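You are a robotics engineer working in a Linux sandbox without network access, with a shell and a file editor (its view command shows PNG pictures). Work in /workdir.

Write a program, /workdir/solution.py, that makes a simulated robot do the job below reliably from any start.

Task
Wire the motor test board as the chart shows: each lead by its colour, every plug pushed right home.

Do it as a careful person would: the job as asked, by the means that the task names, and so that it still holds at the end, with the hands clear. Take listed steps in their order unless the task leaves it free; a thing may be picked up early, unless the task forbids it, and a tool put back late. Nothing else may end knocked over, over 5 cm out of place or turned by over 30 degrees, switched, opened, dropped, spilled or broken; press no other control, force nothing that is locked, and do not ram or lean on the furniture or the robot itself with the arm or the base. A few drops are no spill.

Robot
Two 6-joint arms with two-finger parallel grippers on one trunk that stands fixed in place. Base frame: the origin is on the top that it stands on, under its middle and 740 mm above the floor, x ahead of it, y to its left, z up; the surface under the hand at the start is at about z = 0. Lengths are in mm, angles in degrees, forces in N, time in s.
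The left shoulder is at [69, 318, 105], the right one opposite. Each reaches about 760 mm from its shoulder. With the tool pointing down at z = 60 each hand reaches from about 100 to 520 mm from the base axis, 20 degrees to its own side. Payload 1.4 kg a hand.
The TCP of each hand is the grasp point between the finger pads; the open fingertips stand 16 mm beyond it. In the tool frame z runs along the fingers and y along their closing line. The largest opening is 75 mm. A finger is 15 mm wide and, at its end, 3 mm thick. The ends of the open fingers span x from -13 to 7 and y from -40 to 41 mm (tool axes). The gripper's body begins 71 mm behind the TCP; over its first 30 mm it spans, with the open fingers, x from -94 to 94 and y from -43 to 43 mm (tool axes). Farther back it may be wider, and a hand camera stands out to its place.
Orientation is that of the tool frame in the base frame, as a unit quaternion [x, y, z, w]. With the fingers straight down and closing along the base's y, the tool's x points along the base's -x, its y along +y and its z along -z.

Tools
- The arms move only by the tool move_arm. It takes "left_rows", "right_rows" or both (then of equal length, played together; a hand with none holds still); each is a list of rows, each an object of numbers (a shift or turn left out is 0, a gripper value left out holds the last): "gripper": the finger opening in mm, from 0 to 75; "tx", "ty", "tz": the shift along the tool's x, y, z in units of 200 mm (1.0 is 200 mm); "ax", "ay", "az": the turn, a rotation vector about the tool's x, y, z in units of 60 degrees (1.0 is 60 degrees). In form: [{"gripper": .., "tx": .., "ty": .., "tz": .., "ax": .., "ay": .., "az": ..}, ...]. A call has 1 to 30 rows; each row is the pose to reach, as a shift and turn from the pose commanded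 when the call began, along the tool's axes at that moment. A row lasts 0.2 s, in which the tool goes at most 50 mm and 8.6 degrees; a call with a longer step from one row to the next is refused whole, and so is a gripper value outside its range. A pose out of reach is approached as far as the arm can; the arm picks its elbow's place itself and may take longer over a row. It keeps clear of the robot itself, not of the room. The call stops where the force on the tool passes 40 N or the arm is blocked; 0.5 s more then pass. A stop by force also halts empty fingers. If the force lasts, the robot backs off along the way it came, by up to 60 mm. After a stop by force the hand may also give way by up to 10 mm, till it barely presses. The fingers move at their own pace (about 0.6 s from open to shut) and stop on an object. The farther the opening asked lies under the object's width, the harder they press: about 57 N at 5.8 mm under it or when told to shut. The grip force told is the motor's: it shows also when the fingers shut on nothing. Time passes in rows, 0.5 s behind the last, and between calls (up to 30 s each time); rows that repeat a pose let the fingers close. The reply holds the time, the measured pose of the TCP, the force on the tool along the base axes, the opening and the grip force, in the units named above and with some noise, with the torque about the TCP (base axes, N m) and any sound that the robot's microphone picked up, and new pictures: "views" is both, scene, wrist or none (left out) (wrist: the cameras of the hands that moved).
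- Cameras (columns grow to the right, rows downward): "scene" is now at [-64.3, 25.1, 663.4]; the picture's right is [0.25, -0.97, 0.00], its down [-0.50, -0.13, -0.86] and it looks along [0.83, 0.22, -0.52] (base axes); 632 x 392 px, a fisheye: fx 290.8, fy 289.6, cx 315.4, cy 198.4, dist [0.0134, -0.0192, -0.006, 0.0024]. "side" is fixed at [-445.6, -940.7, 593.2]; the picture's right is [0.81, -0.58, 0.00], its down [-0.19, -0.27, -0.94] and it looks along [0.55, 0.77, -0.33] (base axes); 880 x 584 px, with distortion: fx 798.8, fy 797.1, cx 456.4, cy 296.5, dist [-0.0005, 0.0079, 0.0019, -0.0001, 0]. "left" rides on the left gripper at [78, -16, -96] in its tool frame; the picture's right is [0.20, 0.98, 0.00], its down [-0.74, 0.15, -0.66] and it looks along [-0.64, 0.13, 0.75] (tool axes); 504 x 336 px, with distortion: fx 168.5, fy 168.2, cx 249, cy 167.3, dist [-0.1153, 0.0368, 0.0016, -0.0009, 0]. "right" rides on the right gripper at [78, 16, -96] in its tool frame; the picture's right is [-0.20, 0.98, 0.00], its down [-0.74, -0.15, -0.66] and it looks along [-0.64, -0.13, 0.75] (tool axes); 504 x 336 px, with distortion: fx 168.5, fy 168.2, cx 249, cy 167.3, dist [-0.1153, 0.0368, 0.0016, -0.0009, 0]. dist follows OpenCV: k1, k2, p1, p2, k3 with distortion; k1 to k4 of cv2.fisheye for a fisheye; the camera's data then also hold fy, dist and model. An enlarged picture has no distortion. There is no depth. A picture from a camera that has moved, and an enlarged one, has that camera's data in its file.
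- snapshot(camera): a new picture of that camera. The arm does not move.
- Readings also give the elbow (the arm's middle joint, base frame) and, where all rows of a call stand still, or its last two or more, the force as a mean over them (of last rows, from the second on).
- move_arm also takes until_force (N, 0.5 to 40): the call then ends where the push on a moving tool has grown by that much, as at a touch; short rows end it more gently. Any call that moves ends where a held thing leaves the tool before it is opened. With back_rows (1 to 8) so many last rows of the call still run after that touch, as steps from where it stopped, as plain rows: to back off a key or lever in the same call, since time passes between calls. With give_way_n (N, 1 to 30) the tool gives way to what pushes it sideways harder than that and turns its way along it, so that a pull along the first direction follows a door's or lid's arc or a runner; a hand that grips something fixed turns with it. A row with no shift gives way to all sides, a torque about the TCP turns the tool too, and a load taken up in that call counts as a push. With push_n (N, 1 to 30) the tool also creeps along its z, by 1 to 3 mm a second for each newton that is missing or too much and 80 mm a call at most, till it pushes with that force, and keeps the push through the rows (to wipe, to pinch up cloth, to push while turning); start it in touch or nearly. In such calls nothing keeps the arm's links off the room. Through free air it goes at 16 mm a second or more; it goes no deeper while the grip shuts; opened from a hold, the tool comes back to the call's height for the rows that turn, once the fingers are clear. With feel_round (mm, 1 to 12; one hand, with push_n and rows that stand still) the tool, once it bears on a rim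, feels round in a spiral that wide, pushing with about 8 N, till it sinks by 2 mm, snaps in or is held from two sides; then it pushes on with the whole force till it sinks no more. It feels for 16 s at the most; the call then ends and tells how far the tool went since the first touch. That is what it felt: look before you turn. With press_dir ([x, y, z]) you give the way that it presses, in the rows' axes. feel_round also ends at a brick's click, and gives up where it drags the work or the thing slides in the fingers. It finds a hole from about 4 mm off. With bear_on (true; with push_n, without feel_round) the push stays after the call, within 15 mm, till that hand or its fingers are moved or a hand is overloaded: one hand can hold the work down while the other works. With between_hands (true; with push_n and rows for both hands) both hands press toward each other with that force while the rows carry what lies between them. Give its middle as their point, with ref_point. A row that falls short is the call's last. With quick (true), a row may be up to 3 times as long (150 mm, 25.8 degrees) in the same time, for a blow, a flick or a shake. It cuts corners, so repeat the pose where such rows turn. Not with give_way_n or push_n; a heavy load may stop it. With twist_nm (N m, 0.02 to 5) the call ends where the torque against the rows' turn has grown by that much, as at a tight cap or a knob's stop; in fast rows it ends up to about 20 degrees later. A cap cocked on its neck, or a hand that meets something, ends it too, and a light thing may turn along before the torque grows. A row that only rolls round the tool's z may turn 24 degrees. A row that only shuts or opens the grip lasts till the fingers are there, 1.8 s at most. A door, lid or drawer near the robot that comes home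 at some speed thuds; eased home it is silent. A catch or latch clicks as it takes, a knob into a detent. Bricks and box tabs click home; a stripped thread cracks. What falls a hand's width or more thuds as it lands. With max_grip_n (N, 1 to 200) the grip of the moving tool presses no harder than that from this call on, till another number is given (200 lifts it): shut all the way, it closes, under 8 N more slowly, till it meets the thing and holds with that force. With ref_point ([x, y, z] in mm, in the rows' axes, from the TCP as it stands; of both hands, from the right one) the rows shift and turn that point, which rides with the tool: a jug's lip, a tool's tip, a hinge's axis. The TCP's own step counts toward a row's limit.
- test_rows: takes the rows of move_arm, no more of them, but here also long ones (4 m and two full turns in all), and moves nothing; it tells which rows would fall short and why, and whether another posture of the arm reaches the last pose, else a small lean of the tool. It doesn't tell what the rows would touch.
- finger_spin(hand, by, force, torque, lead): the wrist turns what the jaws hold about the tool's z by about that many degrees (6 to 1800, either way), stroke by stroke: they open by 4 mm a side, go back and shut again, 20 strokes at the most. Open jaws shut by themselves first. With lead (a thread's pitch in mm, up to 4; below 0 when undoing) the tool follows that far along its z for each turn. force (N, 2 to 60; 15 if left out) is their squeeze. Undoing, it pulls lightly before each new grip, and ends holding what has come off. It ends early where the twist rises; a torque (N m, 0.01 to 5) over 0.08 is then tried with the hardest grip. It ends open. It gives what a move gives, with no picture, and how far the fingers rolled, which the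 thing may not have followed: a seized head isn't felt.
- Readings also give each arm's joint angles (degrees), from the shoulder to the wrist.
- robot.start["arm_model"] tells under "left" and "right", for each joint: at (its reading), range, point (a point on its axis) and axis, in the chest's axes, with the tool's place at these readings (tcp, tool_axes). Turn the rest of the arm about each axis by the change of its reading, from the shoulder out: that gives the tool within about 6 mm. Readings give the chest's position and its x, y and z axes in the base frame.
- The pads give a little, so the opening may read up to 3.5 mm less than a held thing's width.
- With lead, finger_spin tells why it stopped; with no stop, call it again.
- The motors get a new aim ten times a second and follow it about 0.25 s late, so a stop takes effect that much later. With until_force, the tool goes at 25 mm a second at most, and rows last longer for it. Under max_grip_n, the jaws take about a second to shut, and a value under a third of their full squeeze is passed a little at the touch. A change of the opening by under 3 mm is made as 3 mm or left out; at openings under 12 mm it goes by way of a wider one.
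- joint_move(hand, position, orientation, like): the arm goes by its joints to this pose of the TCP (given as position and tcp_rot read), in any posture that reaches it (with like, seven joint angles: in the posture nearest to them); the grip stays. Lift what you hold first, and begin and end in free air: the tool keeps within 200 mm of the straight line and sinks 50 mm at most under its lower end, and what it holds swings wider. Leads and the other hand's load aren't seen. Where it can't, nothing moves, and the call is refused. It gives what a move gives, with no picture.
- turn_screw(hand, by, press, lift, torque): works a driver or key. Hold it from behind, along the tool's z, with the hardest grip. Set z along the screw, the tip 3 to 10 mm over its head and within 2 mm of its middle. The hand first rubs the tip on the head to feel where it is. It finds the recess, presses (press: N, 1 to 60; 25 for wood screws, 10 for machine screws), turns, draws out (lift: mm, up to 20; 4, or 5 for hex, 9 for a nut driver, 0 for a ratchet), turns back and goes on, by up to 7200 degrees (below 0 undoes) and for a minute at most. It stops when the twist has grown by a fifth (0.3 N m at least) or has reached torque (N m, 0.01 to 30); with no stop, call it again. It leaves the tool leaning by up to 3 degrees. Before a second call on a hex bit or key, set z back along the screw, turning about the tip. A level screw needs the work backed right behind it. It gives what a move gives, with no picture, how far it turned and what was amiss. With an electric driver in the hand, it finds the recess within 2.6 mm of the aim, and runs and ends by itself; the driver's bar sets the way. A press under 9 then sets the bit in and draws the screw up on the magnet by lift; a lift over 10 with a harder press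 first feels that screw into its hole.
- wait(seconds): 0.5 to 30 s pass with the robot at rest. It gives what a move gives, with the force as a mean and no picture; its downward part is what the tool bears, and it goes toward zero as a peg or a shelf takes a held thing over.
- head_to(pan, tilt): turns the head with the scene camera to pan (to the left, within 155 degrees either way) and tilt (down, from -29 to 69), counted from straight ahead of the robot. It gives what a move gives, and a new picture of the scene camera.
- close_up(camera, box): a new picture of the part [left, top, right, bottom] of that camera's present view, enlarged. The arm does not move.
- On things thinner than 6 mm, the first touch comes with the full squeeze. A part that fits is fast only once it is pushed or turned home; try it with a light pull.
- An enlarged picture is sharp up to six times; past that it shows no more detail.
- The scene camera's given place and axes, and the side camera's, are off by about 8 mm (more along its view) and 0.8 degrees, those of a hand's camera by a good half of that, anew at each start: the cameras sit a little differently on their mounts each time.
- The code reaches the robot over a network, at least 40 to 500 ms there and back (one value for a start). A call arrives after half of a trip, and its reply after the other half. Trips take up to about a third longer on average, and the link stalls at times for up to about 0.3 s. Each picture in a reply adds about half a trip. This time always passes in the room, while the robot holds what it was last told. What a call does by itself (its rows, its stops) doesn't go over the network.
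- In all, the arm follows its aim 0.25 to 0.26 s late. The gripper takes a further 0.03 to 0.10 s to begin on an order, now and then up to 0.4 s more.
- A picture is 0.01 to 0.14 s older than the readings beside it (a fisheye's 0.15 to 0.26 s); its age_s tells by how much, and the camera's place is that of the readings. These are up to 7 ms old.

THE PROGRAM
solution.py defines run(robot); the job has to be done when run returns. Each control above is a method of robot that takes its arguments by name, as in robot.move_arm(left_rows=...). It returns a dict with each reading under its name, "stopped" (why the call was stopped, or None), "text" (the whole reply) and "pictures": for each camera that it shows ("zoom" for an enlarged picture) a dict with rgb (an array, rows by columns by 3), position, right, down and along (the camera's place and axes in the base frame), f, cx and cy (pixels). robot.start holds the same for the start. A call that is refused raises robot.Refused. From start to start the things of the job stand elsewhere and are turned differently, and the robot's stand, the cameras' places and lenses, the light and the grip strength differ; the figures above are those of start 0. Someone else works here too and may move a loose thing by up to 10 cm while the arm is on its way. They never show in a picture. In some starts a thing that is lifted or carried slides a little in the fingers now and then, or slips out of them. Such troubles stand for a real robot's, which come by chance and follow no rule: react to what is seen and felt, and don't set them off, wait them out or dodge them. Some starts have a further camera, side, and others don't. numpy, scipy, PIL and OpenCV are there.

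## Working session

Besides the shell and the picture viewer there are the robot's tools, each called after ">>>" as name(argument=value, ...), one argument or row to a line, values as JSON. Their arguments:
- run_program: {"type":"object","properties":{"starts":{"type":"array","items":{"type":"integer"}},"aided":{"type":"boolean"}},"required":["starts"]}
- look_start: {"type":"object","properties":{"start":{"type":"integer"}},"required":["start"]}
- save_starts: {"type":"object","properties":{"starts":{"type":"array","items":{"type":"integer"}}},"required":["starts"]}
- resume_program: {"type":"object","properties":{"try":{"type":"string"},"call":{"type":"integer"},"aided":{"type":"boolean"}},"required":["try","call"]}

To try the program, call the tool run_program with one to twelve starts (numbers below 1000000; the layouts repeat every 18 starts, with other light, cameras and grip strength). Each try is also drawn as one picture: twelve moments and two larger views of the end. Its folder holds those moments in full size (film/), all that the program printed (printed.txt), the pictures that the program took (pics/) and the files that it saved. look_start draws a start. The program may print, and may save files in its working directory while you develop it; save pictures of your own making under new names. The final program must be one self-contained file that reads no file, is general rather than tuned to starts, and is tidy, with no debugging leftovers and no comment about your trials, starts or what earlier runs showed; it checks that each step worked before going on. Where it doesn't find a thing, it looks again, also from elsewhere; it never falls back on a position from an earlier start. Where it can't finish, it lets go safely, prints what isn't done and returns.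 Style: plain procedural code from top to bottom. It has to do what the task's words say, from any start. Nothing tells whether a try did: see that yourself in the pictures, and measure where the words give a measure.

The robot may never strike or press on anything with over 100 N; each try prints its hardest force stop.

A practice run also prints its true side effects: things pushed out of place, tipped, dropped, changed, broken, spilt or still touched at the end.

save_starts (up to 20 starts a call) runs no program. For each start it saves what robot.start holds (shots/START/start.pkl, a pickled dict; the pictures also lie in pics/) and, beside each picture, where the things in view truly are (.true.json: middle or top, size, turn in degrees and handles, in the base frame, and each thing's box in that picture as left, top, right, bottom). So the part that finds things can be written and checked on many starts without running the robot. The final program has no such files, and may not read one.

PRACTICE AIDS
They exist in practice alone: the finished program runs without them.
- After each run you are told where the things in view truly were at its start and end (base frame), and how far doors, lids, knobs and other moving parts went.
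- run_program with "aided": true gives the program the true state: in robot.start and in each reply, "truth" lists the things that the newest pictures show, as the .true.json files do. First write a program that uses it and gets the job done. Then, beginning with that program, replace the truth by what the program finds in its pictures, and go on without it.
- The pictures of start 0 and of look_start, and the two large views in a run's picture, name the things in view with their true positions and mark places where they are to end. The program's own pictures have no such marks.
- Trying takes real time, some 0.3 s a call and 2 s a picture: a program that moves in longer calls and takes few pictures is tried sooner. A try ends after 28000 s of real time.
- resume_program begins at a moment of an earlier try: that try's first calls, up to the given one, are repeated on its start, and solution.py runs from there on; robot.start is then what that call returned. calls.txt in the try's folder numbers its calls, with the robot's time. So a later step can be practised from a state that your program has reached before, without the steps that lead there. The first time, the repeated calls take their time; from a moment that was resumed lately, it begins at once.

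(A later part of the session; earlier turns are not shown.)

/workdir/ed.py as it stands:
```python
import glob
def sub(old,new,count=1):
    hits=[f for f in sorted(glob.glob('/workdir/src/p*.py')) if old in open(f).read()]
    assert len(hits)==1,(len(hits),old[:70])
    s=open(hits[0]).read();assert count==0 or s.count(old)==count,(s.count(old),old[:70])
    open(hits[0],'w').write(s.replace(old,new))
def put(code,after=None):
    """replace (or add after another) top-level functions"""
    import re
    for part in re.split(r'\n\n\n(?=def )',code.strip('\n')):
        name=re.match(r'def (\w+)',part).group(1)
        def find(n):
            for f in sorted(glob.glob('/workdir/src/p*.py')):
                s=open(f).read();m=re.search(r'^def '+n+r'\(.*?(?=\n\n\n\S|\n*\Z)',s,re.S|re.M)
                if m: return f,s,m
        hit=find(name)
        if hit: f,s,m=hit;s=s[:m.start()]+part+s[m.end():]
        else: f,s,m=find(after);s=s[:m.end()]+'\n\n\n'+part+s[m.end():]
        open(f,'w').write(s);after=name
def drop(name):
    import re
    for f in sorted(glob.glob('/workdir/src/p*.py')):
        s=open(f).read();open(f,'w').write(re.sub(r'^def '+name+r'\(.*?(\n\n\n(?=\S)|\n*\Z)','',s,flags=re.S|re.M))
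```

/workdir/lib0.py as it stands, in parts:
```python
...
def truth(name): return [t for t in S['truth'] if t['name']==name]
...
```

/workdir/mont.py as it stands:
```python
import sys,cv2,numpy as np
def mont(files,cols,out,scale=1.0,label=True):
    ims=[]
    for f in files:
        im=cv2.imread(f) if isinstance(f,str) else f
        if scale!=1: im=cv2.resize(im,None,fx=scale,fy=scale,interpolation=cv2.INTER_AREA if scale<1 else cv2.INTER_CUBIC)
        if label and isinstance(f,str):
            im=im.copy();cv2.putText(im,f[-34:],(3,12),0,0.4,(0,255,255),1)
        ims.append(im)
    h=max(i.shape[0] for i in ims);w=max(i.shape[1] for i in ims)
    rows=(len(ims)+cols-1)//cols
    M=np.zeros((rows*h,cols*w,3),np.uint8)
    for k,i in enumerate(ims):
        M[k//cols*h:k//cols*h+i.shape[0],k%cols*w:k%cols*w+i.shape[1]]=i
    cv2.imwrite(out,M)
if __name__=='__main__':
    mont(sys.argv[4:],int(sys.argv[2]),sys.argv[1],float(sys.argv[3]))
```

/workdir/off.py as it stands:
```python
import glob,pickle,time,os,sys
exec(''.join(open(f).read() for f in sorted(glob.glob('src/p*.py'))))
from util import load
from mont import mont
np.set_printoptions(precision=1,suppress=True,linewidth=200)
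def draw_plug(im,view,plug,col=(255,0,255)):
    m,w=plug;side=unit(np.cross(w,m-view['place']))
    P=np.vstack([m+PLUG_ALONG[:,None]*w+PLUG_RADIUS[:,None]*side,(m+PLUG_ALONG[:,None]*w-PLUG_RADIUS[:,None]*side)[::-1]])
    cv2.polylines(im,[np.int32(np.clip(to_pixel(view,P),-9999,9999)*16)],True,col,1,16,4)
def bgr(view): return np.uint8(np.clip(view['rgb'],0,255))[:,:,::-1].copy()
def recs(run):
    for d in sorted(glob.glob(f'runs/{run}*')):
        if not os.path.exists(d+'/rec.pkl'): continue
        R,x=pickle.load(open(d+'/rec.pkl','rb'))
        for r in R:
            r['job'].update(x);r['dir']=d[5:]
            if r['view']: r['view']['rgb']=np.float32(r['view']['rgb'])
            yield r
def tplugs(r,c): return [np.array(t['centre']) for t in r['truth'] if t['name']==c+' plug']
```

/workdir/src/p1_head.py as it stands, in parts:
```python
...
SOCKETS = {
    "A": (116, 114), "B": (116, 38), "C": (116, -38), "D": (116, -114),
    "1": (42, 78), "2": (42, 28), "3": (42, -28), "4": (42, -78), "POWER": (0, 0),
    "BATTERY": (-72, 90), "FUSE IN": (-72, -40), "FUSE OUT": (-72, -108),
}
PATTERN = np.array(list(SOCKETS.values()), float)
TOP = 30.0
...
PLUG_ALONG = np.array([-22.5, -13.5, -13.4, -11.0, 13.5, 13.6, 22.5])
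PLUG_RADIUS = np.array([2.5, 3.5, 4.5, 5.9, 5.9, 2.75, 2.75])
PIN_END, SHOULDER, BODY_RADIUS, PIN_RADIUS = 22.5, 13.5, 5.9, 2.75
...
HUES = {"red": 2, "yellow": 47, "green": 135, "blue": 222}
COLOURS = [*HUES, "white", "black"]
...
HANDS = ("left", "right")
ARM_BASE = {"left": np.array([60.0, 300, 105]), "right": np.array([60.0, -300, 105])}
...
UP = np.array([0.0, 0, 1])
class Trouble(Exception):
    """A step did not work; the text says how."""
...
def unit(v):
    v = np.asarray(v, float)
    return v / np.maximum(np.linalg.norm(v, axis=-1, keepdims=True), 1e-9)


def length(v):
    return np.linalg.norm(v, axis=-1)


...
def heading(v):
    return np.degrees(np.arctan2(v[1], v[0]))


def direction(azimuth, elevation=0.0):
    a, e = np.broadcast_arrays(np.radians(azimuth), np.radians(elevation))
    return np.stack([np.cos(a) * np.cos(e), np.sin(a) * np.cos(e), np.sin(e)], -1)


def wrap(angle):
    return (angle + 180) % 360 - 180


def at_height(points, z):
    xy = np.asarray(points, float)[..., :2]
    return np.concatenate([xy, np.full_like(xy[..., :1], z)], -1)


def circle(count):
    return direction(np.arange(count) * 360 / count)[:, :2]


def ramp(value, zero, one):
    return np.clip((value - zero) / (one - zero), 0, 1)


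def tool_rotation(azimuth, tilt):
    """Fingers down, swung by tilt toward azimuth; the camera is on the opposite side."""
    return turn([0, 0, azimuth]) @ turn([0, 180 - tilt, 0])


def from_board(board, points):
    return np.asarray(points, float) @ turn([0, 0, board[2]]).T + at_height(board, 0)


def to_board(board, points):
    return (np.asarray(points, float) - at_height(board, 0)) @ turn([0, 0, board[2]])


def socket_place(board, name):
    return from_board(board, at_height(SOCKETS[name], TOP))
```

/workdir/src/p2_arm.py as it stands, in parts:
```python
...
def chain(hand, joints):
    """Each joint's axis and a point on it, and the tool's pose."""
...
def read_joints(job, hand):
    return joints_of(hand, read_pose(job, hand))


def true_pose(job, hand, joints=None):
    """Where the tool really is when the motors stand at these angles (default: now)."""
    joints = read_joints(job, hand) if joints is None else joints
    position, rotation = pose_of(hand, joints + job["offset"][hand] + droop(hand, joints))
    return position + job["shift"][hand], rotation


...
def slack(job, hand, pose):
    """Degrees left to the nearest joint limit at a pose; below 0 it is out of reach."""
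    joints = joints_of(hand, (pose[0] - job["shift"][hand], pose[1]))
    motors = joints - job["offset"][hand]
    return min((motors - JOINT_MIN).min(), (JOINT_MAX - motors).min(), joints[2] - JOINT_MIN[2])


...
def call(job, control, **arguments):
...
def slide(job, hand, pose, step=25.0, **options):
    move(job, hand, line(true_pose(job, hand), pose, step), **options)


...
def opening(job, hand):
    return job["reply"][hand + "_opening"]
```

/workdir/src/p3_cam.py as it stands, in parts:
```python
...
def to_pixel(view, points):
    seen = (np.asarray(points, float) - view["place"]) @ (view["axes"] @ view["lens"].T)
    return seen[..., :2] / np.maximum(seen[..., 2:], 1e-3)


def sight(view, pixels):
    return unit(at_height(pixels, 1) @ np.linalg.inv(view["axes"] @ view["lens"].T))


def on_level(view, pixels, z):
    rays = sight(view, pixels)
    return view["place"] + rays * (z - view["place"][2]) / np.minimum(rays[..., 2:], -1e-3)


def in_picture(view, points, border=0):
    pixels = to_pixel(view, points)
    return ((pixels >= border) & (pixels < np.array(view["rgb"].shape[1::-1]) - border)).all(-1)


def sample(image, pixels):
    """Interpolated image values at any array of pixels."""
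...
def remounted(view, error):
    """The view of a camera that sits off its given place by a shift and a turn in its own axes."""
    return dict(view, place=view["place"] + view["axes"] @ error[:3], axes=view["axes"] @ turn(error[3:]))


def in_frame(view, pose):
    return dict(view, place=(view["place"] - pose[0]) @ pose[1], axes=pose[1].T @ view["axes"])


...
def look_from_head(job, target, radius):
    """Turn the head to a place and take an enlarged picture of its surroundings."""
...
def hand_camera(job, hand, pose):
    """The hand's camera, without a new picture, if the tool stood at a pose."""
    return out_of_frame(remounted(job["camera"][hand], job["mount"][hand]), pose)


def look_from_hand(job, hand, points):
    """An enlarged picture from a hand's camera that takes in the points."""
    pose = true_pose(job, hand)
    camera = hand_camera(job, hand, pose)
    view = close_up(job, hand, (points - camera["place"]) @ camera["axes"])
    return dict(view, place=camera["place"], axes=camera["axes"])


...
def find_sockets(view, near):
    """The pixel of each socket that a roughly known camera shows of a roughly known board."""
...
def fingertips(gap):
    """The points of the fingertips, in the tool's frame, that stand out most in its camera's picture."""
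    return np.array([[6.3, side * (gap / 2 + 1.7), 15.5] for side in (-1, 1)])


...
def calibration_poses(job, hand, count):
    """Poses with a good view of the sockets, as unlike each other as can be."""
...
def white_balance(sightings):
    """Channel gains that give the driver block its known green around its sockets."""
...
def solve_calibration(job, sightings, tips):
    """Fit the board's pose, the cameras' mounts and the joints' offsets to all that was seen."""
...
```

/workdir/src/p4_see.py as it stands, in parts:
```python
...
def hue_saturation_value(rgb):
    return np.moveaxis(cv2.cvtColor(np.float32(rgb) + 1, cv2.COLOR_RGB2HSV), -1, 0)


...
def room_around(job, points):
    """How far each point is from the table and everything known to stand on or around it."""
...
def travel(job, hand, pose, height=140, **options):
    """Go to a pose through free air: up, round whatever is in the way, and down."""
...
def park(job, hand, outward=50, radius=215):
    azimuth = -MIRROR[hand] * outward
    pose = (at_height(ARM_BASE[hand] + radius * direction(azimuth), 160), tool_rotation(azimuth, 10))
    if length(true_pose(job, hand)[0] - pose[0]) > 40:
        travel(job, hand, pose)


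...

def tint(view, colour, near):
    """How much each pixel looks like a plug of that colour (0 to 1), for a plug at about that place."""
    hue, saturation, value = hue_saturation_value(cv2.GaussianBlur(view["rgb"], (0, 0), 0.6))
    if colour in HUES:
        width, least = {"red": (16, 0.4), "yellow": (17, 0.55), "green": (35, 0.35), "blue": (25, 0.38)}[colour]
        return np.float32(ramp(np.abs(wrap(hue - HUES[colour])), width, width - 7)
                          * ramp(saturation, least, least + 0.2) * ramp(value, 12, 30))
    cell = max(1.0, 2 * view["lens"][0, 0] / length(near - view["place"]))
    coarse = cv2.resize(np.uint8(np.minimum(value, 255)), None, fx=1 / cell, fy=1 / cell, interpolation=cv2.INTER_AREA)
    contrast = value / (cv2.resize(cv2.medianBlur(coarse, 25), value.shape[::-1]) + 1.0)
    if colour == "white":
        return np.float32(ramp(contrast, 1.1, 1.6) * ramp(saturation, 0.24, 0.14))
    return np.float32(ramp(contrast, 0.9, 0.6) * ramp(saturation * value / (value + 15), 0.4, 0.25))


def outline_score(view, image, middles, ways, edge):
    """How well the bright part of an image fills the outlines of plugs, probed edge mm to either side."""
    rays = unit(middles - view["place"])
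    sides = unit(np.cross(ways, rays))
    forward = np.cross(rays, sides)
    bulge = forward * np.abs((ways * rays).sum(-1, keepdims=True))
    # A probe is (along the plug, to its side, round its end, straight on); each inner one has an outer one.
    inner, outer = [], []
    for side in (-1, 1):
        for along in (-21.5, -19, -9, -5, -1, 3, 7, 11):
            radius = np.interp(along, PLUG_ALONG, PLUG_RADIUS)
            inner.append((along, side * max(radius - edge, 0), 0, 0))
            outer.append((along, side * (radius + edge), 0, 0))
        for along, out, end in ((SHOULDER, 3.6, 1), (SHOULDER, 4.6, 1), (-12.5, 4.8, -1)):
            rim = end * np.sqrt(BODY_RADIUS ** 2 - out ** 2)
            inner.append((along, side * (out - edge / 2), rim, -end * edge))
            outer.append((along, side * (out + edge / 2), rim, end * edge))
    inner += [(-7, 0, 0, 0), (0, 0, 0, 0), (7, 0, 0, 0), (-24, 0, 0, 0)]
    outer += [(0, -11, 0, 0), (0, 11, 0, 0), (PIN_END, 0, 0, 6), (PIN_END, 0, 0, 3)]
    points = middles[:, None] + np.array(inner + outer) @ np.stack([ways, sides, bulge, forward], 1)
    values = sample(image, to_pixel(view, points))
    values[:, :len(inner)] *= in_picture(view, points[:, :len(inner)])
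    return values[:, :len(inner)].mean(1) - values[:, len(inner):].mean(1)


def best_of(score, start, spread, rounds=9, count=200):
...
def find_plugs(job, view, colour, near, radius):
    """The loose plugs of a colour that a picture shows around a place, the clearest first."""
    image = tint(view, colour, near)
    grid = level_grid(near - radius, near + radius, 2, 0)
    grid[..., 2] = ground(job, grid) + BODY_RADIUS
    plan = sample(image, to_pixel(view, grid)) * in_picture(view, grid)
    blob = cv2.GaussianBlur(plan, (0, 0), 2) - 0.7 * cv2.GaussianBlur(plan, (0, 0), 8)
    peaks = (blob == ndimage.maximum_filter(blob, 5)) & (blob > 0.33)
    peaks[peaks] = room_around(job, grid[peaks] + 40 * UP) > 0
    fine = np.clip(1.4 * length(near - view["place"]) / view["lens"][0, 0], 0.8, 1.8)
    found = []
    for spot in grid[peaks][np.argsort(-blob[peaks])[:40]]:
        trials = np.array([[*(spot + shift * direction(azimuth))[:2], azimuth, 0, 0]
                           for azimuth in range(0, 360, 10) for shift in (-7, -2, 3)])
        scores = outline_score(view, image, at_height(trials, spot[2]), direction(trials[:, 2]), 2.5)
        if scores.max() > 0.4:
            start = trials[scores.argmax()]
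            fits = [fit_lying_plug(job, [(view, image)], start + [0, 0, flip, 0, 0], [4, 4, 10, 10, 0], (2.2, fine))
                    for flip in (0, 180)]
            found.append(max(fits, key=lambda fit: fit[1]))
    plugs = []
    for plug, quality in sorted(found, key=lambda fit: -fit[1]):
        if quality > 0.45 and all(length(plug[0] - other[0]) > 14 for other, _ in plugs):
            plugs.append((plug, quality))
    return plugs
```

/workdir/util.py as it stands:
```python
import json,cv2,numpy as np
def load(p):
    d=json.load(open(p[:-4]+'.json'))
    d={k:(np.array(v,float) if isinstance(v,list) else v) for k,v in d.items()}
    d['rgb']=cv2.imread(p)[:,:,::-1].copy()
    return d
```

>>> run_program(
  starts=[2,4,8,9],
  aided=true,
)

```text
start 2: the program ran to its end; ended at 136 s after 102 calls; force stops 0; side effects: none; picture: runs/021_start2/film.png
truly, at the start (base frame, mm): red lead middle [209.0, 579.0, 3.0]; red plug middle [214.0, 494.0, 6.0], turned 17.0 degrees; red plug middle [254.0, 507.0, 6.0], turned -162.0 degrees; black lead middle [293.0, 634.0, 3.0]; black plug middle [293.0, 549.0, 6.0], turned 14.0 degrees; black plug middle [333.0, 560.0, 6.0], turned -165.0 degrees; blue lead middle [470.0, 516.0, 3.0]; blue plug middle [445.0, 435.0, 6.0], turned -3.0 degrees; blue plug middle [487.0, 433.0, 6.0], turned 178.0 degrees; yellow lead middle [586.0, 600.0, 3.0]; yellow plug middle [531.0, 535.0, 6.0], turned -27.0 degrees; yellow plug middle [569.0, 517.0, 6.0], turned 154.0 degrees; green lead middle [472.0, -463.0, 3.0]; green plug middle [425.0, -393.0, 6.0], turned -160.0 degrees; green plug middle [465.0, -379.0, 6.0], turned 19.0 degrees; white lead middle [625.0, -414.0, 3.0]
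truly, at the end (base frame, mm): red lead middle [209.0, 579.0, 3.0]; red plug middle [214.0, 494.0, 6.0], turned 17.0 degrees; red plug middle [254.0, 507.0, 6.0], turned -162.0 degrees; black lead middle [293.0, 634.0, 3.0]; black plug middle [293.0, 549.0, 6.0], turned 14.0 degrees; black plug middle [333.0, 560.0, 6.0], turned -165.0 degrees; blue lead middle [470.0, 516.0, 3.0]; blue plug middle [445.0, 435.0, 6.0], turned -3.0 degrees; blue plug middle [487.0, 433.0, 6.0], turned 178.0 degrees; yellow lead middle [586.0, 600.0, 3.0]; yellow plug middle [531.0, 535.0, 6.0], turned -27.0 degrees; yellow plug middle [569.0, 517.0, 6.0], turned 154.0 degrees; green lead middle [472.0, -463.0, 3.0]; green plug middle [425.0, -393.0, 6.0], turned -160.0 degrees; green plug middle [465.0, -379.0, 6.0], turned 19.0 degrees; white lead middle [625.0, -414.0, 3.0]
[61 t82 r65] cal 1.79 [311.2  48.7  -6. ] {'scene': [12], 'left': [11, 12, 11, 10, 11, 10], 'right': [10, 8, 12, 9, 9, 9]} ['left', 'right'] {'left': array([-0.7, -1. ,  0.3,  3.7,  0.2, -1.8]), 'right': array([-0.2, -0.4, -0.5,  2.4,  0.1, -3.7])} {'left': array([ 9.7, -6.7, -5.5]), 'right': array([ 2.2, -0.7, -3.1])} 1.4
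[94 t120 r111] red [254. 507.   6.] off [-1.8  1.9  0.4] [(array([-12.5,  -2.6,  -0.1]), -73, 1.0), (array([-12.6,  -1.8,  -0.1]), -73, 1.0)]
[96 t126 r115] yellow [569. 517.   6.] off [-1.8  0.3  0.4] [(array([-15.7,  -1.7,   0.7]), -119, 0.98), (array([-12.7,  -0.8,   0.3]), -117, 0.96)]
[98 t129 r119] green [ 465. -379.    6.] off [-1.  -0.6 -4. ] [(array([-7.2, -4.3,  0.9]), 108, 0.79), (array([-5.8, -3.3,  0.6]), 107, 0.72)]
[100 t133 r121] blue [487. 433.   6.] off [ -0.8   0.1 -11. ] [(array([-9.7, -2.3,  0.4]), -92, 0.95), (array([-10.8,  -3.3,   0.7]), -92, 0.94)]
[102 t136 r123] black [333. 560.   6.] off [ 0.6 -0.2  2.4] [(array([-10.9,  -2.9,   0.6]), -77, 0.56), (array([15.4, 43.8, -0.1]), -98, 0.48), (array([-13.6,   6.9,  -0.1]), -79, 0.47)]

start 4: the program ran to its end; ended at 146 s after 102 calls; force stops 0; side effects: none; picture: runs/021_start4/film.png
truly, at the start (base frame, mm): red lead middle [209.0, 629.0, 3.0]; red plug middle [157.0, 562.0, 6.0], turned -24.0 degrees; red plug middle [195.0, 545.0, 6.0], turned 157.0 degrees; black lead middle [292.0, 651.0, 3.0]; black plug middle [277.0, 568.0, 6.0], turned 3.0 degrees; black plug middle [320.0, 571.0, 6.0], turned -173.0 degrees; blue lead middle [287.0, 553.0, 3.0]; blue plug middle [317.0, 474.0, 6.0], turned 34.0 degrees; blue plug middle [351.0, 498.0, 6.0], turned -144.0 degrees; yellow lead middle [547.0, 502.0, 3.0]; yellow plug middle [532.0, 419.0, 6.0], turned 4.0 degrees; yellow plug middle [574.0, 422.0, 6.0], turned -175.0 degrees; green lead middle [376.0, -387.0, 3.0]; green plug middle [377.0, -304.0, 7.0], turned -57.0 degrees; green plug middle [420.0, -313.0, 6.0], turned 165.0 degrees; white lead middle [590.0, -499.0, 3.0]
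truly, at the end (base frame, mm): red lead middle [209.0, 629.0, 3.0]; red plug middle [157.0, 562.0, 6.0], turned -24.0 degrees; red plug middle [195.0, 545.0, 6.0], turned 157.0 degrees; black lead middle [292.0, 651.0, 3.0]; black plug middle [277.0, 568.0, 6.0], turned 3.0 degrees; black plug middle [320.0, 571.0, 6.0], turned -173.0 degrees; blue lead middle [287.0, 553.0, 3.0]; blue plug middle [317.0, 474.0, 6.0], turned 34.0 degrees; blue plug middle [351.0, 498.0, 6.0], turned -144.0 degrees; yellow lead middle [547.0, 502.0, 3.0]; yellow plug middle [532.0, 419.0, 6.0], turned 4.0 degrees; yellow plug middle [574.0, 422.0, 6.0], turned -175.0 degrees; green lead middle [376.0, -387.0, 3.0]; green plug middle [377.0, -304.0, 7.0], turned -57.0 degrees; green plug middle [420.0, -313.0, 6.0], turned 165.0 degrees; white lead middle [590.0, -499.0, 3.0]
[61 t86 r66] cal 3.58 [319.7  88.2   4.7] {'scene': [12], 'left': [9, 12, 11, 10, 10, 8], 'right': [12, 10, 11, 10, 11, 10]} ['left', 'right'] {'left': array([-1.1, -0.6, -1. ,  3. , -1.3, -3.1]), 'right': array([-0.5, -0.6,  3.6, -5.6, -1.4, -1.6])} {'left': array([ 9.6,  2. , -6.6]), 'right': array([-14.4,  -9.2,  16.3])} 2.0
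[94 t128 r114] red [195. 545.   6.] off [-1.5 -2.2 -1.9] [(array([-4. ,  6.3,  0.4]), -112, 0.98), (array([-4.9,  6.1, -0.1]), -115, 0.74)]
[96 t135 r120] yellow [574. 422.   6.] off [0.9 0.7 3.4] [(array([-4.4,  9. , -0.1]), -85, 1.0), (array([-6.4,  9.3, -0. ]), -85, 0.99)]
[98 t139 r122] green [ 420. -313.    6.] off [-1.   0.1 -3.3] [(array([ -9.6, -14.8,  -1.1]), 75, 0.58), (array([-13.8,  -9.5,   0.9]), 78, 0.5)]
[100 t144 r126] blue [351. 498.   6.] off [-1.9  0.3  1.9] [(array([-4.4,  8.3,  0.1]), -54, 0.97), (array([-4.8,  8.1,  0. ]), -54, 0.96)]
[102 t146 r128] black [320. 571.   6.] off [0.7 1.2 1.7] [(array([-2.6, 12.1,  0.7]), -81, 0.49), (array([-3.8,  6.4, -0.1]), -89, 0.49)]

start 8: the program ran to its end; ended at 138 s after 103 calls; force stops 0; side effects: none; picture: runs/021_start8/film.png
truly, at the start (base frame, mm): red lead middle [198.0, 600.0, 3.0]; red plug middle [148.0, 531.0, 6.0], turned -22.0 degrees; red plug middle [187.0, 516.0, 6.0], turned 159.0 degrees; black lead middle [396.0, 502.0, 3.0]; black plug middle [333.0, 446.0, 6.0], turned -34.0 degrees; black plug middle [368.0, 423.0, 6.0], turned 147.0 degrees; blue lead middle [543.0, 522.0, 3.0]; blue plug middle [494.0, 453.0, 6.0], turned -22.0 degrees; blue plug middle [533.0, 438.0, 6.0], turned 159.0 degrees; yellow lead middle [508.0, 610.0, 3.0]; yellow plug middle [454.0, 546.0, 6.0], turned -26.0 degrees; yellow plug middle [492.0, 527.0, 6.0], turned 155.0 degrees; green lead middle [404.0, -451.0, 4.0]; green plug middle [427.0, -371.0, 7.0], turned -99.0 degrees; green plug middle [466.0, -392.0, 6.0], turned 149.0 degrees; white lead middle [419.0, -383.0, 3.0]
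truly, at the end (base frame, mm): red lead middle [198.0, 600.0, 3.0]; red plug middle [148.0, 531.0, 6.0], turned -22.0 degrees; red plug middle [187.0, 516.0, 6.0], turned 159.0 degrees; black lead middle [396.0, 502.0, 3.0]; black plug middle [333.0, 446.0, 6.0], turned -34.0 degrees; black plug middle [368.0, 423.0, 6.0], turned 147.0 degrees; blue lead middle [543.0, 522.0, 3.0]; blue plug middle [494.0, 453.0, 6.0], turned -22.0 degrees; blue plug middle [533.0, 438.0, 6.0], turned 159.0 degrees; yellow lead middle [508.0, 610.0, 3.0]; yellow plug middle [454.0, 546.0, 6.0], turned -26.0 degrees; yellow plug middle [492.0, 527.0, 6.0], turned 155.0 degrees; green lead middle [404.0, -451.0, 4.0]; green plug middle [427.0, -371.0, 7.0], turned -99.0 degrees; green plug middle [466.0, -392.0, 6.0], turned 149.0 degrees; white lead middle [419.0, -383.0, 3.0]
[62 t82 r65] cal 7.54 [317.   49.2  -6.2] {'scene': [12], 'left': [9, 11, 9, 10, 11, 10], 'right': [12, 10, 11, 11, 8, 12]} ['left', 'right'] {'left': array([-0.1, -0.7, -0.9,  3.2,  0.8, -5.4]), 'right': array([ 0.3, -0.7, -0.2,  0.4, -0.4,  0.5])} {'left': array([ 3.2, -4. , -5.5]), 'right': array([-5.4, -4.3, -3.1])} 1.4
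[95 t121 r112] red [187. 516.   6.] off [-0.3 -0.5 -1. ] [(array([-7.9,  4.6, -0.1]), -112, 1.0)]
[97 t128 r116] yellow [492. 527.   6.] off [6.1 5.  1.7] [(array([-6.8,  3.8, -0.1]), -116, 1.0), (array([-7.4,  4.2, -0.1]), -116, 0.99)]
[99 t132 r120] green [ 466. -392.    6.] off [-0.8 -0.9 -2.2] [(array([-7.2, -3.2, -1.1]), 58, 0.82), (array([-9.3, -2.6,  1. ]), 60, 0.67)]
[101 t134 r121] blue [533. 438.   6.] off [ 0.3 -0.6  2.1] [(array([-7.2,  4.1, -0.1]), -112, 1.0), (array([-7.9,  3.4, -0.1]), -112, 0.99)]
[103 t138 r124] black [368. 423.   6.] off [-0.4  0.6  2.2] [(array([-6.8,  3. ,  1.4]), -127, 0.61), (array([31.4, 36.2, -0.1]), -121, 0.48), (array([-6.6,  4.9, -0.1]), -129, 0.48)]

start 9: the program ran to its end; ended at 140 s after 101 calls; force stops 0; side effects: none; picture: runs/021_start9/film.png
truly, at the start (base frame, mm): red lead middle [155.0, 516.0, 3.0]; red plug middle [153.0, 432.0, 6.0], turned 12.0 degrees; red plug middle [194.0, 441.0, 6.0], turned -167.0 degrees; black lead middle [312.0, 469.0, 3.0]; black plug middle [271.0, 395.0, 6.0], turned -15.0 degrees; black plug middle [312.0, 385.0, 6.0], turned 166.0 degrees; blue lead middle [490.0, 428.0, 3.0]; blue plug middle [466.0, 347.0, 6.0], turned -3.0 degrees; blue plug middle [508.0, 345.0, 6.0], turned 178.0 degrees; yellow lead middle [505.0, 489.0, 4.0]; yellow plug middle [482.0, 407.0, 6.0], turned -7.0 degrees; yellow plug middle [523.0, 406.0, 6.0], turned -2.0 degrees; green lead middle [454.0, -535.0, 3.0]; green plug middle [434.0, -453.0, 6.0], turned -180.0 degrees; green plug middle [476.0, -453.0, 6.0], turned -1.0 degrees; white lead middle [568.0, -617.0, 3.0]
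truly, at the end (base frame, mm): red lead middle [155.0, 516.0, 3.0]; red plug middle [153.0, 432.0, 6.0], turned 12.0 degrees; red plug middle [194.0, 441.0, 6.0], turned -167.0 degrees; black lead middle [312.0, 469.0, 3.0]; black plug middle [271.0, 395.0, 6.0], turned -15.0 degrees; black plug middle [312.0, 385.0, 6.0], turned 166.0 degrees; blue lead middle [490.0, 428.0, 3.0]; blue plug middle [466.0, 347.0, 6.0], turned -3.0 degrees; blue plug middle [508.0, 345.0, 6.0], turned 178.0 degrees; yellow lead middle [505.0, 489.0, 4.0]; yellow plug middle [482.0, 407.0, 6.0], turned -7.0 degrees; yellow plug middle [523.0, 406.0, 6.0], turned -2.0 degrees; green lead middle [454.0, -535.0, 3.0]; green plug middle [434.0, -453.0, 6.0], turned -180.0 degrees; green plug middle [476.0, -453.0, 6.0], turned -1.0 degrees; white lead middle [568.0, -617.0, 3.0]
[62 t88 r68] cal 0.53 [333.8 -10.5  -1.1] {'scene': [12], 'left': [12, 10, 12, 11, 9, 9], 'right': [10, 9, 12, 9, 11, 10]} ['left', 'right'] {'left': array([-0.4, -0.7,  0.5,  0.1, -0.6,  2.9]), 'right': array([-0.3, -0.3,  0.3,  0.4, -1.2,  0.3])} {'left': array([-4.3,  2.6,  0. ]), 'right': array([-1.7, -1.3,  1.2])} 0.8
[95 t127 r115] red [194. 441.   6.] off [-1.5 -0.3 -0.5] [(array([-11.7,   1.4,  -0.1]), -78, 1.0), (array([-11.7,   1.6,  -0.1]), -77, 1.0)]
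yellow skip -0.0003098430995152057
[97 t131 r119] green [ 476. -453.    6.] off [-2.1 -0.3  0.5] [(array([-5.4,  1.3,  0.3]), 89, 0.82), (array([-6.5,  2.1,  1.4]), 89, 0.82)]
[99 t136 r122] blue [508. 345.   6.] off [ 1.1 -0.5  1.4] [(array([-8.6,  0.4,  1.2]), -91, 0.95), (array([-10.2,   0.2,   1.3]), -93, 0.95)]
[101 t140 r125] black [312. 385.   6.] off [-1.7 -0.7 -1.2] [(array([-8.9,  1.7, -0.1]), -106, 0.64), (array([34.3, 37.2,  0.1]), 70, 0.47), (array([-9.5,  6.7, -0. ]), 63, 0.47)]
```

```bash
cd /workdir && cat > t.py <<'E'
exec(open('off.py').read())
def report(job,s,t):
    for cam,seen in s.items():
        out=[]
        for view,found,joints in seen:
            model=remounted(view,job['mount'][cam]) if cam=='scene' else dict(hand_camera(job,cam,true_pose(job,cam,joints)),lens=view['lens'])
            P=from_board(job['board'],at_height([SOCKETS[n] for n in found],TOP))
            e=on_level(model,np.array(list(found.values())),TOP)-P
            out.append(f"{e.mean(0)[:2]}{length(e-e.mean(0)).max():.1f}")
        print('  ',cam,job['mount'][cam],*out, (to_pixel(remounted(t[cam][0],job['mount'][cam]),fingertips(t[cam][1]))-t[cam][2]).ravel() if cam in t else '')
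if __name__=='__main__':
  for d in sorted(glob.glob('runs/021*')):
    job,s,t=pickle.load(open(d+'/sight.pkl','rb'))
    print(d,solve_calibration(job,s,t),job['board']);report(job,s,t)
    out=[]
    for r in recs(d[5:]):
      if r['kind']=='head' and r['radius']==150:
        for c in HUES:
            T=tplugs(r,c)
            if T and min(length(t-r['near']) for t in T)<5:
                P=find_plugs(r['job'],r['view'],c,r['near'],100)
                out+=[(c,min((p[0]-t for t in T),key=length)) for p,q in P[:1]]
    print(out)
E
OMP_NUM_THREADS=1 python3 t.py; cp t.py tcal.py
```

```text
runs/021_start2 1.7926154726276404 [311.2  48.7  -6. ]
   scene [-4.9  6.2 -3.5  0.5  0.1  0.6] [-0.  0.]0.1 
   left [-1.2 -2.2 -2.5 -0.1  0.5  0.2] [0.4 0.9]1.5 [-0.1 -0.9]1.0 [-0.7  0.3]1.3 [-0.6  0.2]0.5 [ 0.8 -0.4]1.2 [-0.3 -0. ]3.4 [ 0.7  0.3 -1.2 -0.1]
   right [-1.8  0.4 11.3 -0.2 -0.2  0.9] [ 0.2 -0.3]2.2 [-0.8 -0.8]1.5 [0.8 0.4]0.8 [-0.8 -0. ]1.0 [ 0.5 -0.8]2.3 [-0.1  0.6]1.9 [  0.9  -1.2 -16.    2.2]
[('yellow', array([-6.6, -6.4, -0. ])), ('green', array([-7.3,  4.5,  0.5])), ('blue', array([-5.7, -5.6,  0. ])), ('red', array([-3.9, -8. ,  0. ]))]
runs/021_start4 3.581747402965609 [319.7  88.2   4.7]
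   scene [-3.6 -4.2 -2.9  0.7 -0.1  0.1] [-0.  0.]0.0 
   left [ 0.1 -3.3  4.2 -0.1  0.6 -0.3] [0.7 0.2]2.0 [ 0.3 -0.1]1.0 [-0.8  0.1]1.0 [-0.6 -0. ]1.2 [ 1.1 -0.2]0.9 [-0.2 -0.2]1.2 [ 0.3  0.2 -0.7 -0.2]
   right [-2.9  1.9 14.1  2.4 -1.4  3. ] [-0.5 -3.9]6.6 [-0.5  1.7]2.2 [-1.  -0.3]3.9 [0.6 0.4]2.2 [ 0.4 -1.4]5.4 [-1.3  0.6]6.8 [  3.1  -1.1 -32.9   4.5]
[('yellow', array([-0.9,  8.4,  0.1])), ('green', array([ 7.3, -0.3, -0.9])), ('blue', array([-3.2,  7.1, -0.1])), ('red', array([-3.7,  6.9, -0.1]))]
runs/021_start8 7.54214592201216 [317.   49.2  -6.2]
   scene [-5.4  5.1 13.5 -1.   0.4  0.1] [0. 0.]0.1 
   left [ 2.7 -3.3 -2.3  0.2  0.6  0.4] [ 0.3 -0.1]0.6 [-0.4  0.2]1.1 [-0.8  0.1]0.5 [ 0.5 -0. ]0.6 [-0.3 -0.7]1.5 [0.1 0.3]2.6 [ 0.2  0.  -0.3 -0.1]
   right [ 2.8  5.7  6.4  1.3 -1.4  2.2] [-0.5 -2.2]5.1 [-0.7  0.5]3.2 [0.4 0.1]1.8 [-0.3 -0.5]1.9 [-0.  -0.6]2.2 [-0.1  0.5]4.6 [  1.8  -1.5 -71.3  25.1]
[('yellow', array([-8.9, -1.7, -0.1])), ('green', array([-4.9,  3.2, -0.1])), ('blue', array([-10.1,  -1.6,   1. ])), ('red', array([-8. , -3.2, -0.1]))]
runs/021_start9 0.5296901391273816 [333.8 -10.5  -1.1]
   scene [ 1.   1.5  9.7 -0.1 -0.1  0.5] [-0. -0.]0.1 
   left [ 1.3  0.5 -2.9 -0.6  0.2  0.1] [-0.   0.5]1.0 [-0.1 -0.3]0.8 [ 0.4 -0.1]0.8 [-0.3 -0.4]0.8 [-0.2  0.8]0.6 [-0.3 -0.3]2.8 [ 0.1  0.  -0.1  0. ]
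   right [ 3.5 -0.2  1.7  0.6  0.2  0. ] [0.3 0.2]0.6 [-0.4 -0.2]0.6 [0.4 0.1]2.4 [-0.6 -0.4]0.8 [-0.5  0.2]1.8 [ 0.2 -0.1]2.0 [ 0.1 -0.3 -0.4  0.2]
[('yellow', array([-9.8, -3. , -0.1])), ('green', array([-5.6,  4.1,  0.2])), ('blue', array([-8.8, -2.9, -0.1])), ('red', array([-7.9, -6.4, -0.1]))]
```

```bash
cd /workdir && cat > t.py <<'E'
exec(open('off.py').read())
ims=[]
for d in sorted(glob.glob('runs/021*'))[:3]:
    job,s,t=pickle.load(open(d+'/sight.pkl','rb'))
    for h in HANDS:
        v,g,px=t[h];im=bgr(v)
        for p in px: cv2.circle(im,tuple(np.int32(p)),3,(0,0,255),1)
        ims.append(im)
mont(ims[::2]+ims[1::2],3,'v/a.png')
E
python3 t.py
```

```text
(no output)
```

View /workdir/v/a.png

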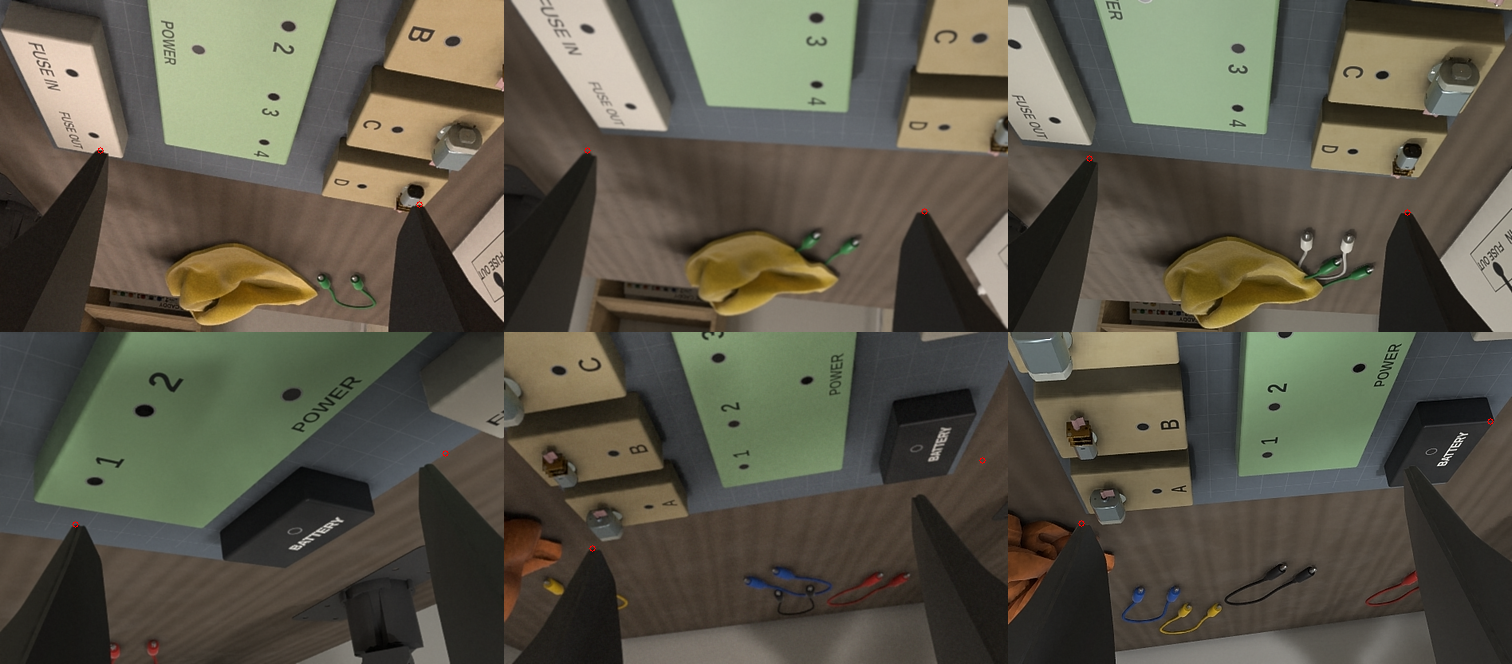

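```bash
cd /workdir && python3 - <<'E'
from ed import *
put('''
def find_fingertips(job, hand):
    """Show the fingers against the bright driver block: (view in the tool's frame, opening, pixels of the tips)."""
    middle = from_board(job["board"], [17, 0, TOP])
    azimuth, views = heading(middle - ARM_BASE[hand]), []
    poses = [(middle + 36 * UP - (12 + tilt) * direction(azimuth), tool_rotation(azimuth, tilt))
             for tilt in (0, 10, 20, 30, 38)]
    position, rotation = next((pose for pose in poses if slack(job, hand, pose) > 4), poses[-1])
    travel(job, hand, (position + 15 * UP, rotation), 100, grip=50)
    for aside in (-7, 7):
        slide(job, hand, (position + aside * direction(azimuth + 60), rotation))
        pose = true_pose(job, hand)
        views.append(in_frame(look_from_hand(job, hand, pose[0] + fingertips(105) @ pose[1].T), pose))
    view, gap, pixels = views[0], opening(job, hand), []
    light = cv2.GaussianBlur(np.maximum(view["rgb"], views[1]["rgb"])[..., 1], (0, 0), 0.7)
    across, ahead = np.meshgrid(np.arange(-22, 22, 0.1), np.arange(-24, 18, 0.1))
    for tip in fingertips(gap):
        forward = unit(np.cross([0, 1, 0], tip - view["place"]))
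        forward *= np.sign(forward[2])
        patch = sample(light, to_pixel(view, tip + across[..., None] * [0, 1, 0] + ahead[..., None] * forward))
        labels, count = ndimage.label(patch < (np.percentile(patch[:40], 8) + np.median(patch[-200:])) / 2)
        finger = labels == 1 + np.bincount(labels[0], minlength=count + 2)[1:].argmax()
        if not finger.any() or ahead[finger].max() > 16:
            return None
        end = ahead[finger].max()
        pixels.append(to_pixel(view, tip + [0, across[finger & (ahead > end - 0.7)].mean(), 0] + end * forward))
    return view, gap, np.array(pixels)


def calibrate(job):
    """Look at the sockets with every camera and learn how the readings differ from the truth."""
    view = look_from_head(job, from_board(job["board"], [20, 0, TOP]), 190)
    sightings = {"scene": [(view, find_sockets(view, job["board"]), None)]}
    tips = {}
    for hand in HANDS:
        sightings[hand] = []
        for pose in calibration_poses(job, hand, 6):
            travel(job, hand, pose, grip=75)
            call(job, "wait", seconds=0.5)
            view = look_from_hand(job, hand, from_board(job["board"], at_height(PATTERN * 1.15, TOP)))
            found = find_sockets(view, job["board"])
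            if len(found) >= 5:
                sightings[hand].append((view, found, read_joints(job, hand)))
        if len(sightings[hand]) < 2:
            raise Trouble(f"the {hand} hand's camera does not show the sockets")
        job["balance"][hand] *= white_balance(sightings[hand])
        seen = find_fingertips(job, hand)
        if seen:
            tips[hand] = seen
        park(job, hand)
    if solve_calibration(job, sightings, tips) > 1.5 and solve_calibration(job, sightings, {}) > 3:
        raise Trouble("the cameras do not agree on where the board is")
''')
E
cat > t.py <<'E'
exec(open('off.py').read())
ims=[]
for r in recs('021'):
    if r['kind']=='hand' and r['colour'] in('black','green'): ims.append(bgr(r['view']))
mont(ims,4,'v/a.png')
E
python3 t.py
```

```text
(no output)
```

View /workdir/v/a.png

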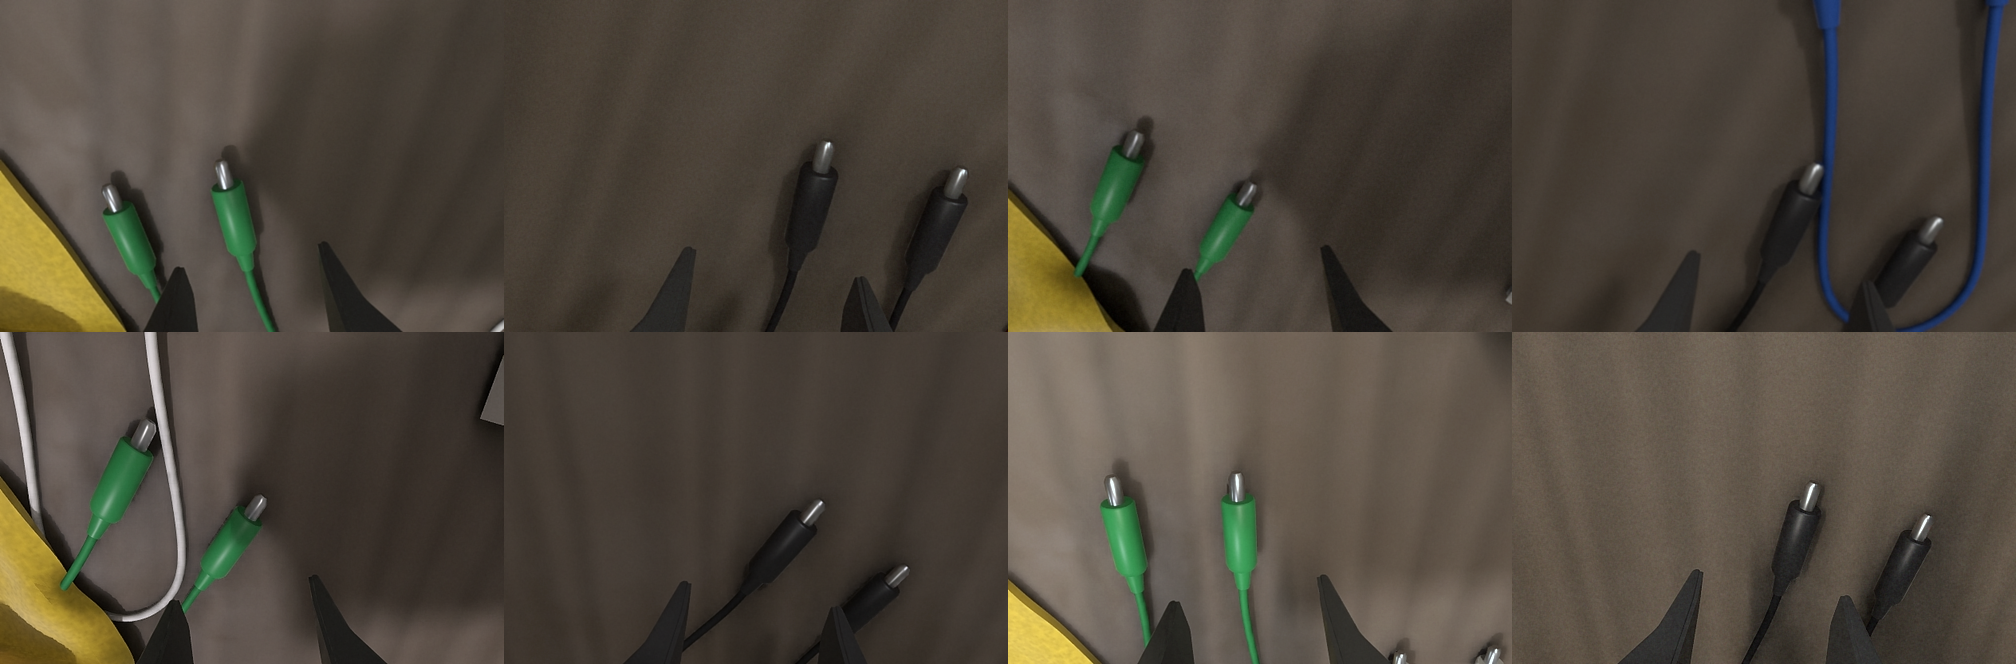

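```bash
cd /workdir && python3 - <<'E'
from ed import *
put('''
def tint(view, colour, near):
    """How much each pixel looks like the body of a plug of that colour, and like a pin (both 0 to 1)."""
    rgb = cv2.GaussianBlur(view["rgb"], (0, 0), 0.6)
    hue, saturation, value = hue_saturation_value(rgb)
    cell = max(1.0, 2 * view["lens"][0, 0] / length(near - view["place"]))
    coarse = cv2.resize(np.uint8(np.minimum(rgb, 255)), None, fx=1 / cell, fy=1 / cell, interpolation=cv2.INTER_AREA)
    contrast = value / (cv2.resize(cv2.medianBlur(coarse.max(2), 25), value.shape[::-1]) + 1.0)
    if colour in HUES:
        width, least = {"red": (16, 0.4), "yellow": (17, 0.5), "green": (35, 0.3), "blue": (25, 0.38)}[colour]
        body = (ramp(np.abs(wrap(hue - HUES[colour])), width, width - 7)
                * ramp(saturation, least, least + 0.17) * ramp(value, 12, 30))
    elif colour == "white":
        body = ramp(contrast, 1.1, 1.5) * ramp(saturation, 0.24, 0.14)
    else:
        body = ramp(contrast, 0.95, 0.7) * ramp(saturation, 0.28, 0.16)
    glint = ramp(contrast, 1.15, 1.8) * ramp(saturation, 0.28, 0.16)
    glint = cv2.dilate(np.float32(glint), np.ones((int(cell) | 1,) * 2, np.uint8))
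    return np.dstack([np.float32(body), cv2.GaussianBlur(glint, (0, 0), cell / 3)])


def outline_score(view, image, middles, ways, edge):
    """How well a tint fills the outlines of plugs, probed edge mm to either side, and glints at their pins."""
    rays = unit(middles - view["place"])
    sides = unit(np.cross(ways, rays))
    forward = np.cross(rays, sides)
    bulge = forward * np.abs((ways * rays).sum(-1, keepdims=True))
    # A probe is (along the plug, to its side, round its end, straight on).
    inner = [(-7, 0, 0, 0), (0, 0, 0, 0), (7, 0, 0, 0), (-24, 0, 0, 0)]
    outer = [(0, -11, 0, 0), (0, 11, 0, 0), (PIN_END, 0, 0, 6), (PIN_END, 0, 0, 3)]
    for side in (-1, 1):
        for along in (-21.5, -19, -9, -5, -1, 3, 7, 11):
            radius = np.interp(along, PLUG_ALONG, PLUG_RADIUS)
            inner.append((along, side * max(radius - edge, 0), 0, 0))
            outer.append((along, side * (radius + edge), 0, 0))
        for along, out, end in ((SHOULDER, 3.6, 1), (SHOULDER, 4.6, 1), (-12.5, 4.8, -1)):
            rim = end * np.sqrt(BODY_RADIUS ** 2 - out ** 2)
            inner.append((along, side * (out - edge / 2), rim, -end * edge))
            outer.append((along, side * (out + edge / 2), rim, end * edge))
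    pin = [(19, 0, 0, 0), (21, 0, 0, 0), (20, -8, 0, 0), (20, 8, 0, 0), (PIN_END, 0, 0, 6)]
    points = middles[:, None] + np.array(inner + outer + pin) @ np.stack([ways, sides, bulge, forward], 1)
    body, glint = np.moveaxis(sample(image, to_pixel(view, points)), -1, 0)
    filled = (body * in_picture(view, points))[:, :len(inner)].mean(1) - body[:, len(inner):-len(pin)].mean(1)
    return filled * (0.7 + 0.4 * (glint[:, -5:-3].mean(1) - glint[:, -3:].mean(1)))


def in_sight(job, view, points):
    """Whether no arm, seated plug or chart stands between a camera and each point."""
    things = [(socket_place(job["board"], name) + z * UP, 9) for name in job["seated"] for z in (5, 15, 25, 35)]
    for hand in HANDS:
        pose = true_pose(job, hand)
        if length(pose[0] - view["place"]) < 160:
            continue
        joints = np.vstack([at_height(ARM_BASE[hand], 0), chain(hand, read_joints(job, hand))[1][1:5], pose[0]])
        for ends, radii in zip(zip(joints, joints[1:]), ((70, 50), (42, 42), (42, 35), (35, 35), (55, 25))):
            things += zip(np.linspace(*ends, 10), np.linspace(*radii, 10))
    middles, radii = map(np.array, zip(*things))
    misses = length(np.cross(unit(points - view["place"])[:, None], middles - view["place"]))
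    eye, spots = to_board(job["board"], view["place"]), to_board(job["board"], points)
    front, _, right, left, _ = job["chart"][0]
    crossing = eye[1] + (spots[:, 1] - eye[1]) * (front - eye[0]) / np.maximum(spots[:, 0] - eye[0], 1)
    return (misses > radii).all(1) & ~((spots[:, 0] > front + 15) & (crossing > right + 15) & (crossing < left - 15))
''','outline_score')
sub('''plan = sample(image, to_pixel(view, grid)) * in_picture''','''plan = sample(image, to_pixel(view, grid))[..., 0] * in_picture''')
sub('''room_around(job, grid[peaks] + 40 * UP) > 0''','''(room_around(job, grid[peaks] + 40 * UP) > 0) & in_sight(job, view, grid[peaks])''')
sub("if scores.max() > 0.4:","if scores.max() > 0.28:")
sub("quality > 0.45 and","quality > 0.35 and")
E
cat > tfind.py <<'E'
exec(open('off.py').read())
from collections import defaultdict
S=defaultdict(lambda:([],[],[]));ims=[];t0=time.time();n=0
for r in recs(sys.argv[1]):
    if r['kind'] not in('head','hand'): continue
    job,v=r['job'],r['view'];job.setdefault('shift',{h:np.zeros(3) for h in HANDS});rad=r.get('radius',50)
    for c in (sys.argv[2:] or COLOURS):
        T=tplugs(r,c);P=find_plugs(job,v,c,r['near'],rad);k=(c,rad);n+=1
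        for p,q in P:
            ok=any(length(p[0]-t)<27 for t in T);S[k][0 if ok else 1].append(round(q*100))
            if (ok and q<.55 or not ok and q>.55) and c!='white':
                im=bgr(v);draw_plug(im,v,p);u=np.int32(to_pixel(v,p[0]));w=int(40*v['lens'][0,0]/length(p[0]-v['place']))
                im=cv2.resize(cv2.getRectSubPix(im,(2*w,2*w),(float(u[0]),float(u[1]))),(160,160));cv2.putText(im,f'{c[:3]} {q:.2f} {ok}',(2,12),0,.4,(0,255,255));ims.append(im)
        S[k][2].extend(1 for t in T if length(t-r['near'])<rad and in_picture(v,t,15) and in_sight(job,v,t[None])[0] and not any(length(p[0]-t)<27 for p,q in P))
for k,(a,b,c) in sorted(S.items()): print(k,len(a),'true',sorted(a)[:5],np.median(a) if a else 0,'false',sorted(b)[-6:],'missed',len(c))
print((time.time()-t0)/n)
if ims: mont(ims[:40],10,'v/a.png')
E
OMP_NUM_THREADS=1 python3 tfind.py '02[01]'
```

```text
('black', 50) 15 true [42, 62, 62, 62, 67] 70.0 false [36, 38, 38, 39, 39, 39] missed 0
('black', 150) 28 true [54, 56, 57, 58, 59] 75.0 false [36, 39, 40, 44, 63] missed 0
('black', 330) 17 true [38, 41, 52, 53, 59] 63.0 false [54, 59, 59, 60, 60, 63] missed 0
('blue', 50) 15 true [72, 89, 97, 98, 101] 105.0 false [] missed 1
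('blue', 150) 39 true [37, 41, 58, 58, 60] 101.0 false [41] missed 0
('blue', 330) 18 true [83, 84, 85, 88, 89] 93.5 false [] missed 0
('green', 50) 12 true [63, 65, 70, 93, 98] 100.5 false [] missed 0
('green', 150) 14 true [76, 92, 94, 94, 94] 95.0 false [] missed 0
('green', 330) 14 true [79, 84, 85, 85, 86] 88.0 false [] missed 0
('red', 50) 11 true [51, 92, 108, 109, 110] 110.0 false [] missed 2
('red', 150) 21 true [86, 87, 89, 89, 92] 100.0 false [] missed 2
('red', 330) 15 true [61, 77, 78, 84, 85] 88.0 false [36, 36, 36, 36, 36, 36] missed 1
('white', 50) 0 true [] 0 false [] missed 0
('white', 150) 0 true [] 0 false [80, 83, 88, 88, 89, 90] missed 0
('white', 330) 0 true [] 0 false [87, 89, 90, 90, 90, 91] missed 0
('yellow', 50) 11 true [103, 103, 105, 106, 107] 107.0 false [] missed 0
('yellow', 150) 32 true [58, 70, 71, 73, 75] 82.0 false [36] missed 3
('yellow', 330) 21 true [38, 53, 56, 56, 56] 70.0 false [37, 38, 38, 39, 39, 40] missed 1
0.12719114476984197
```

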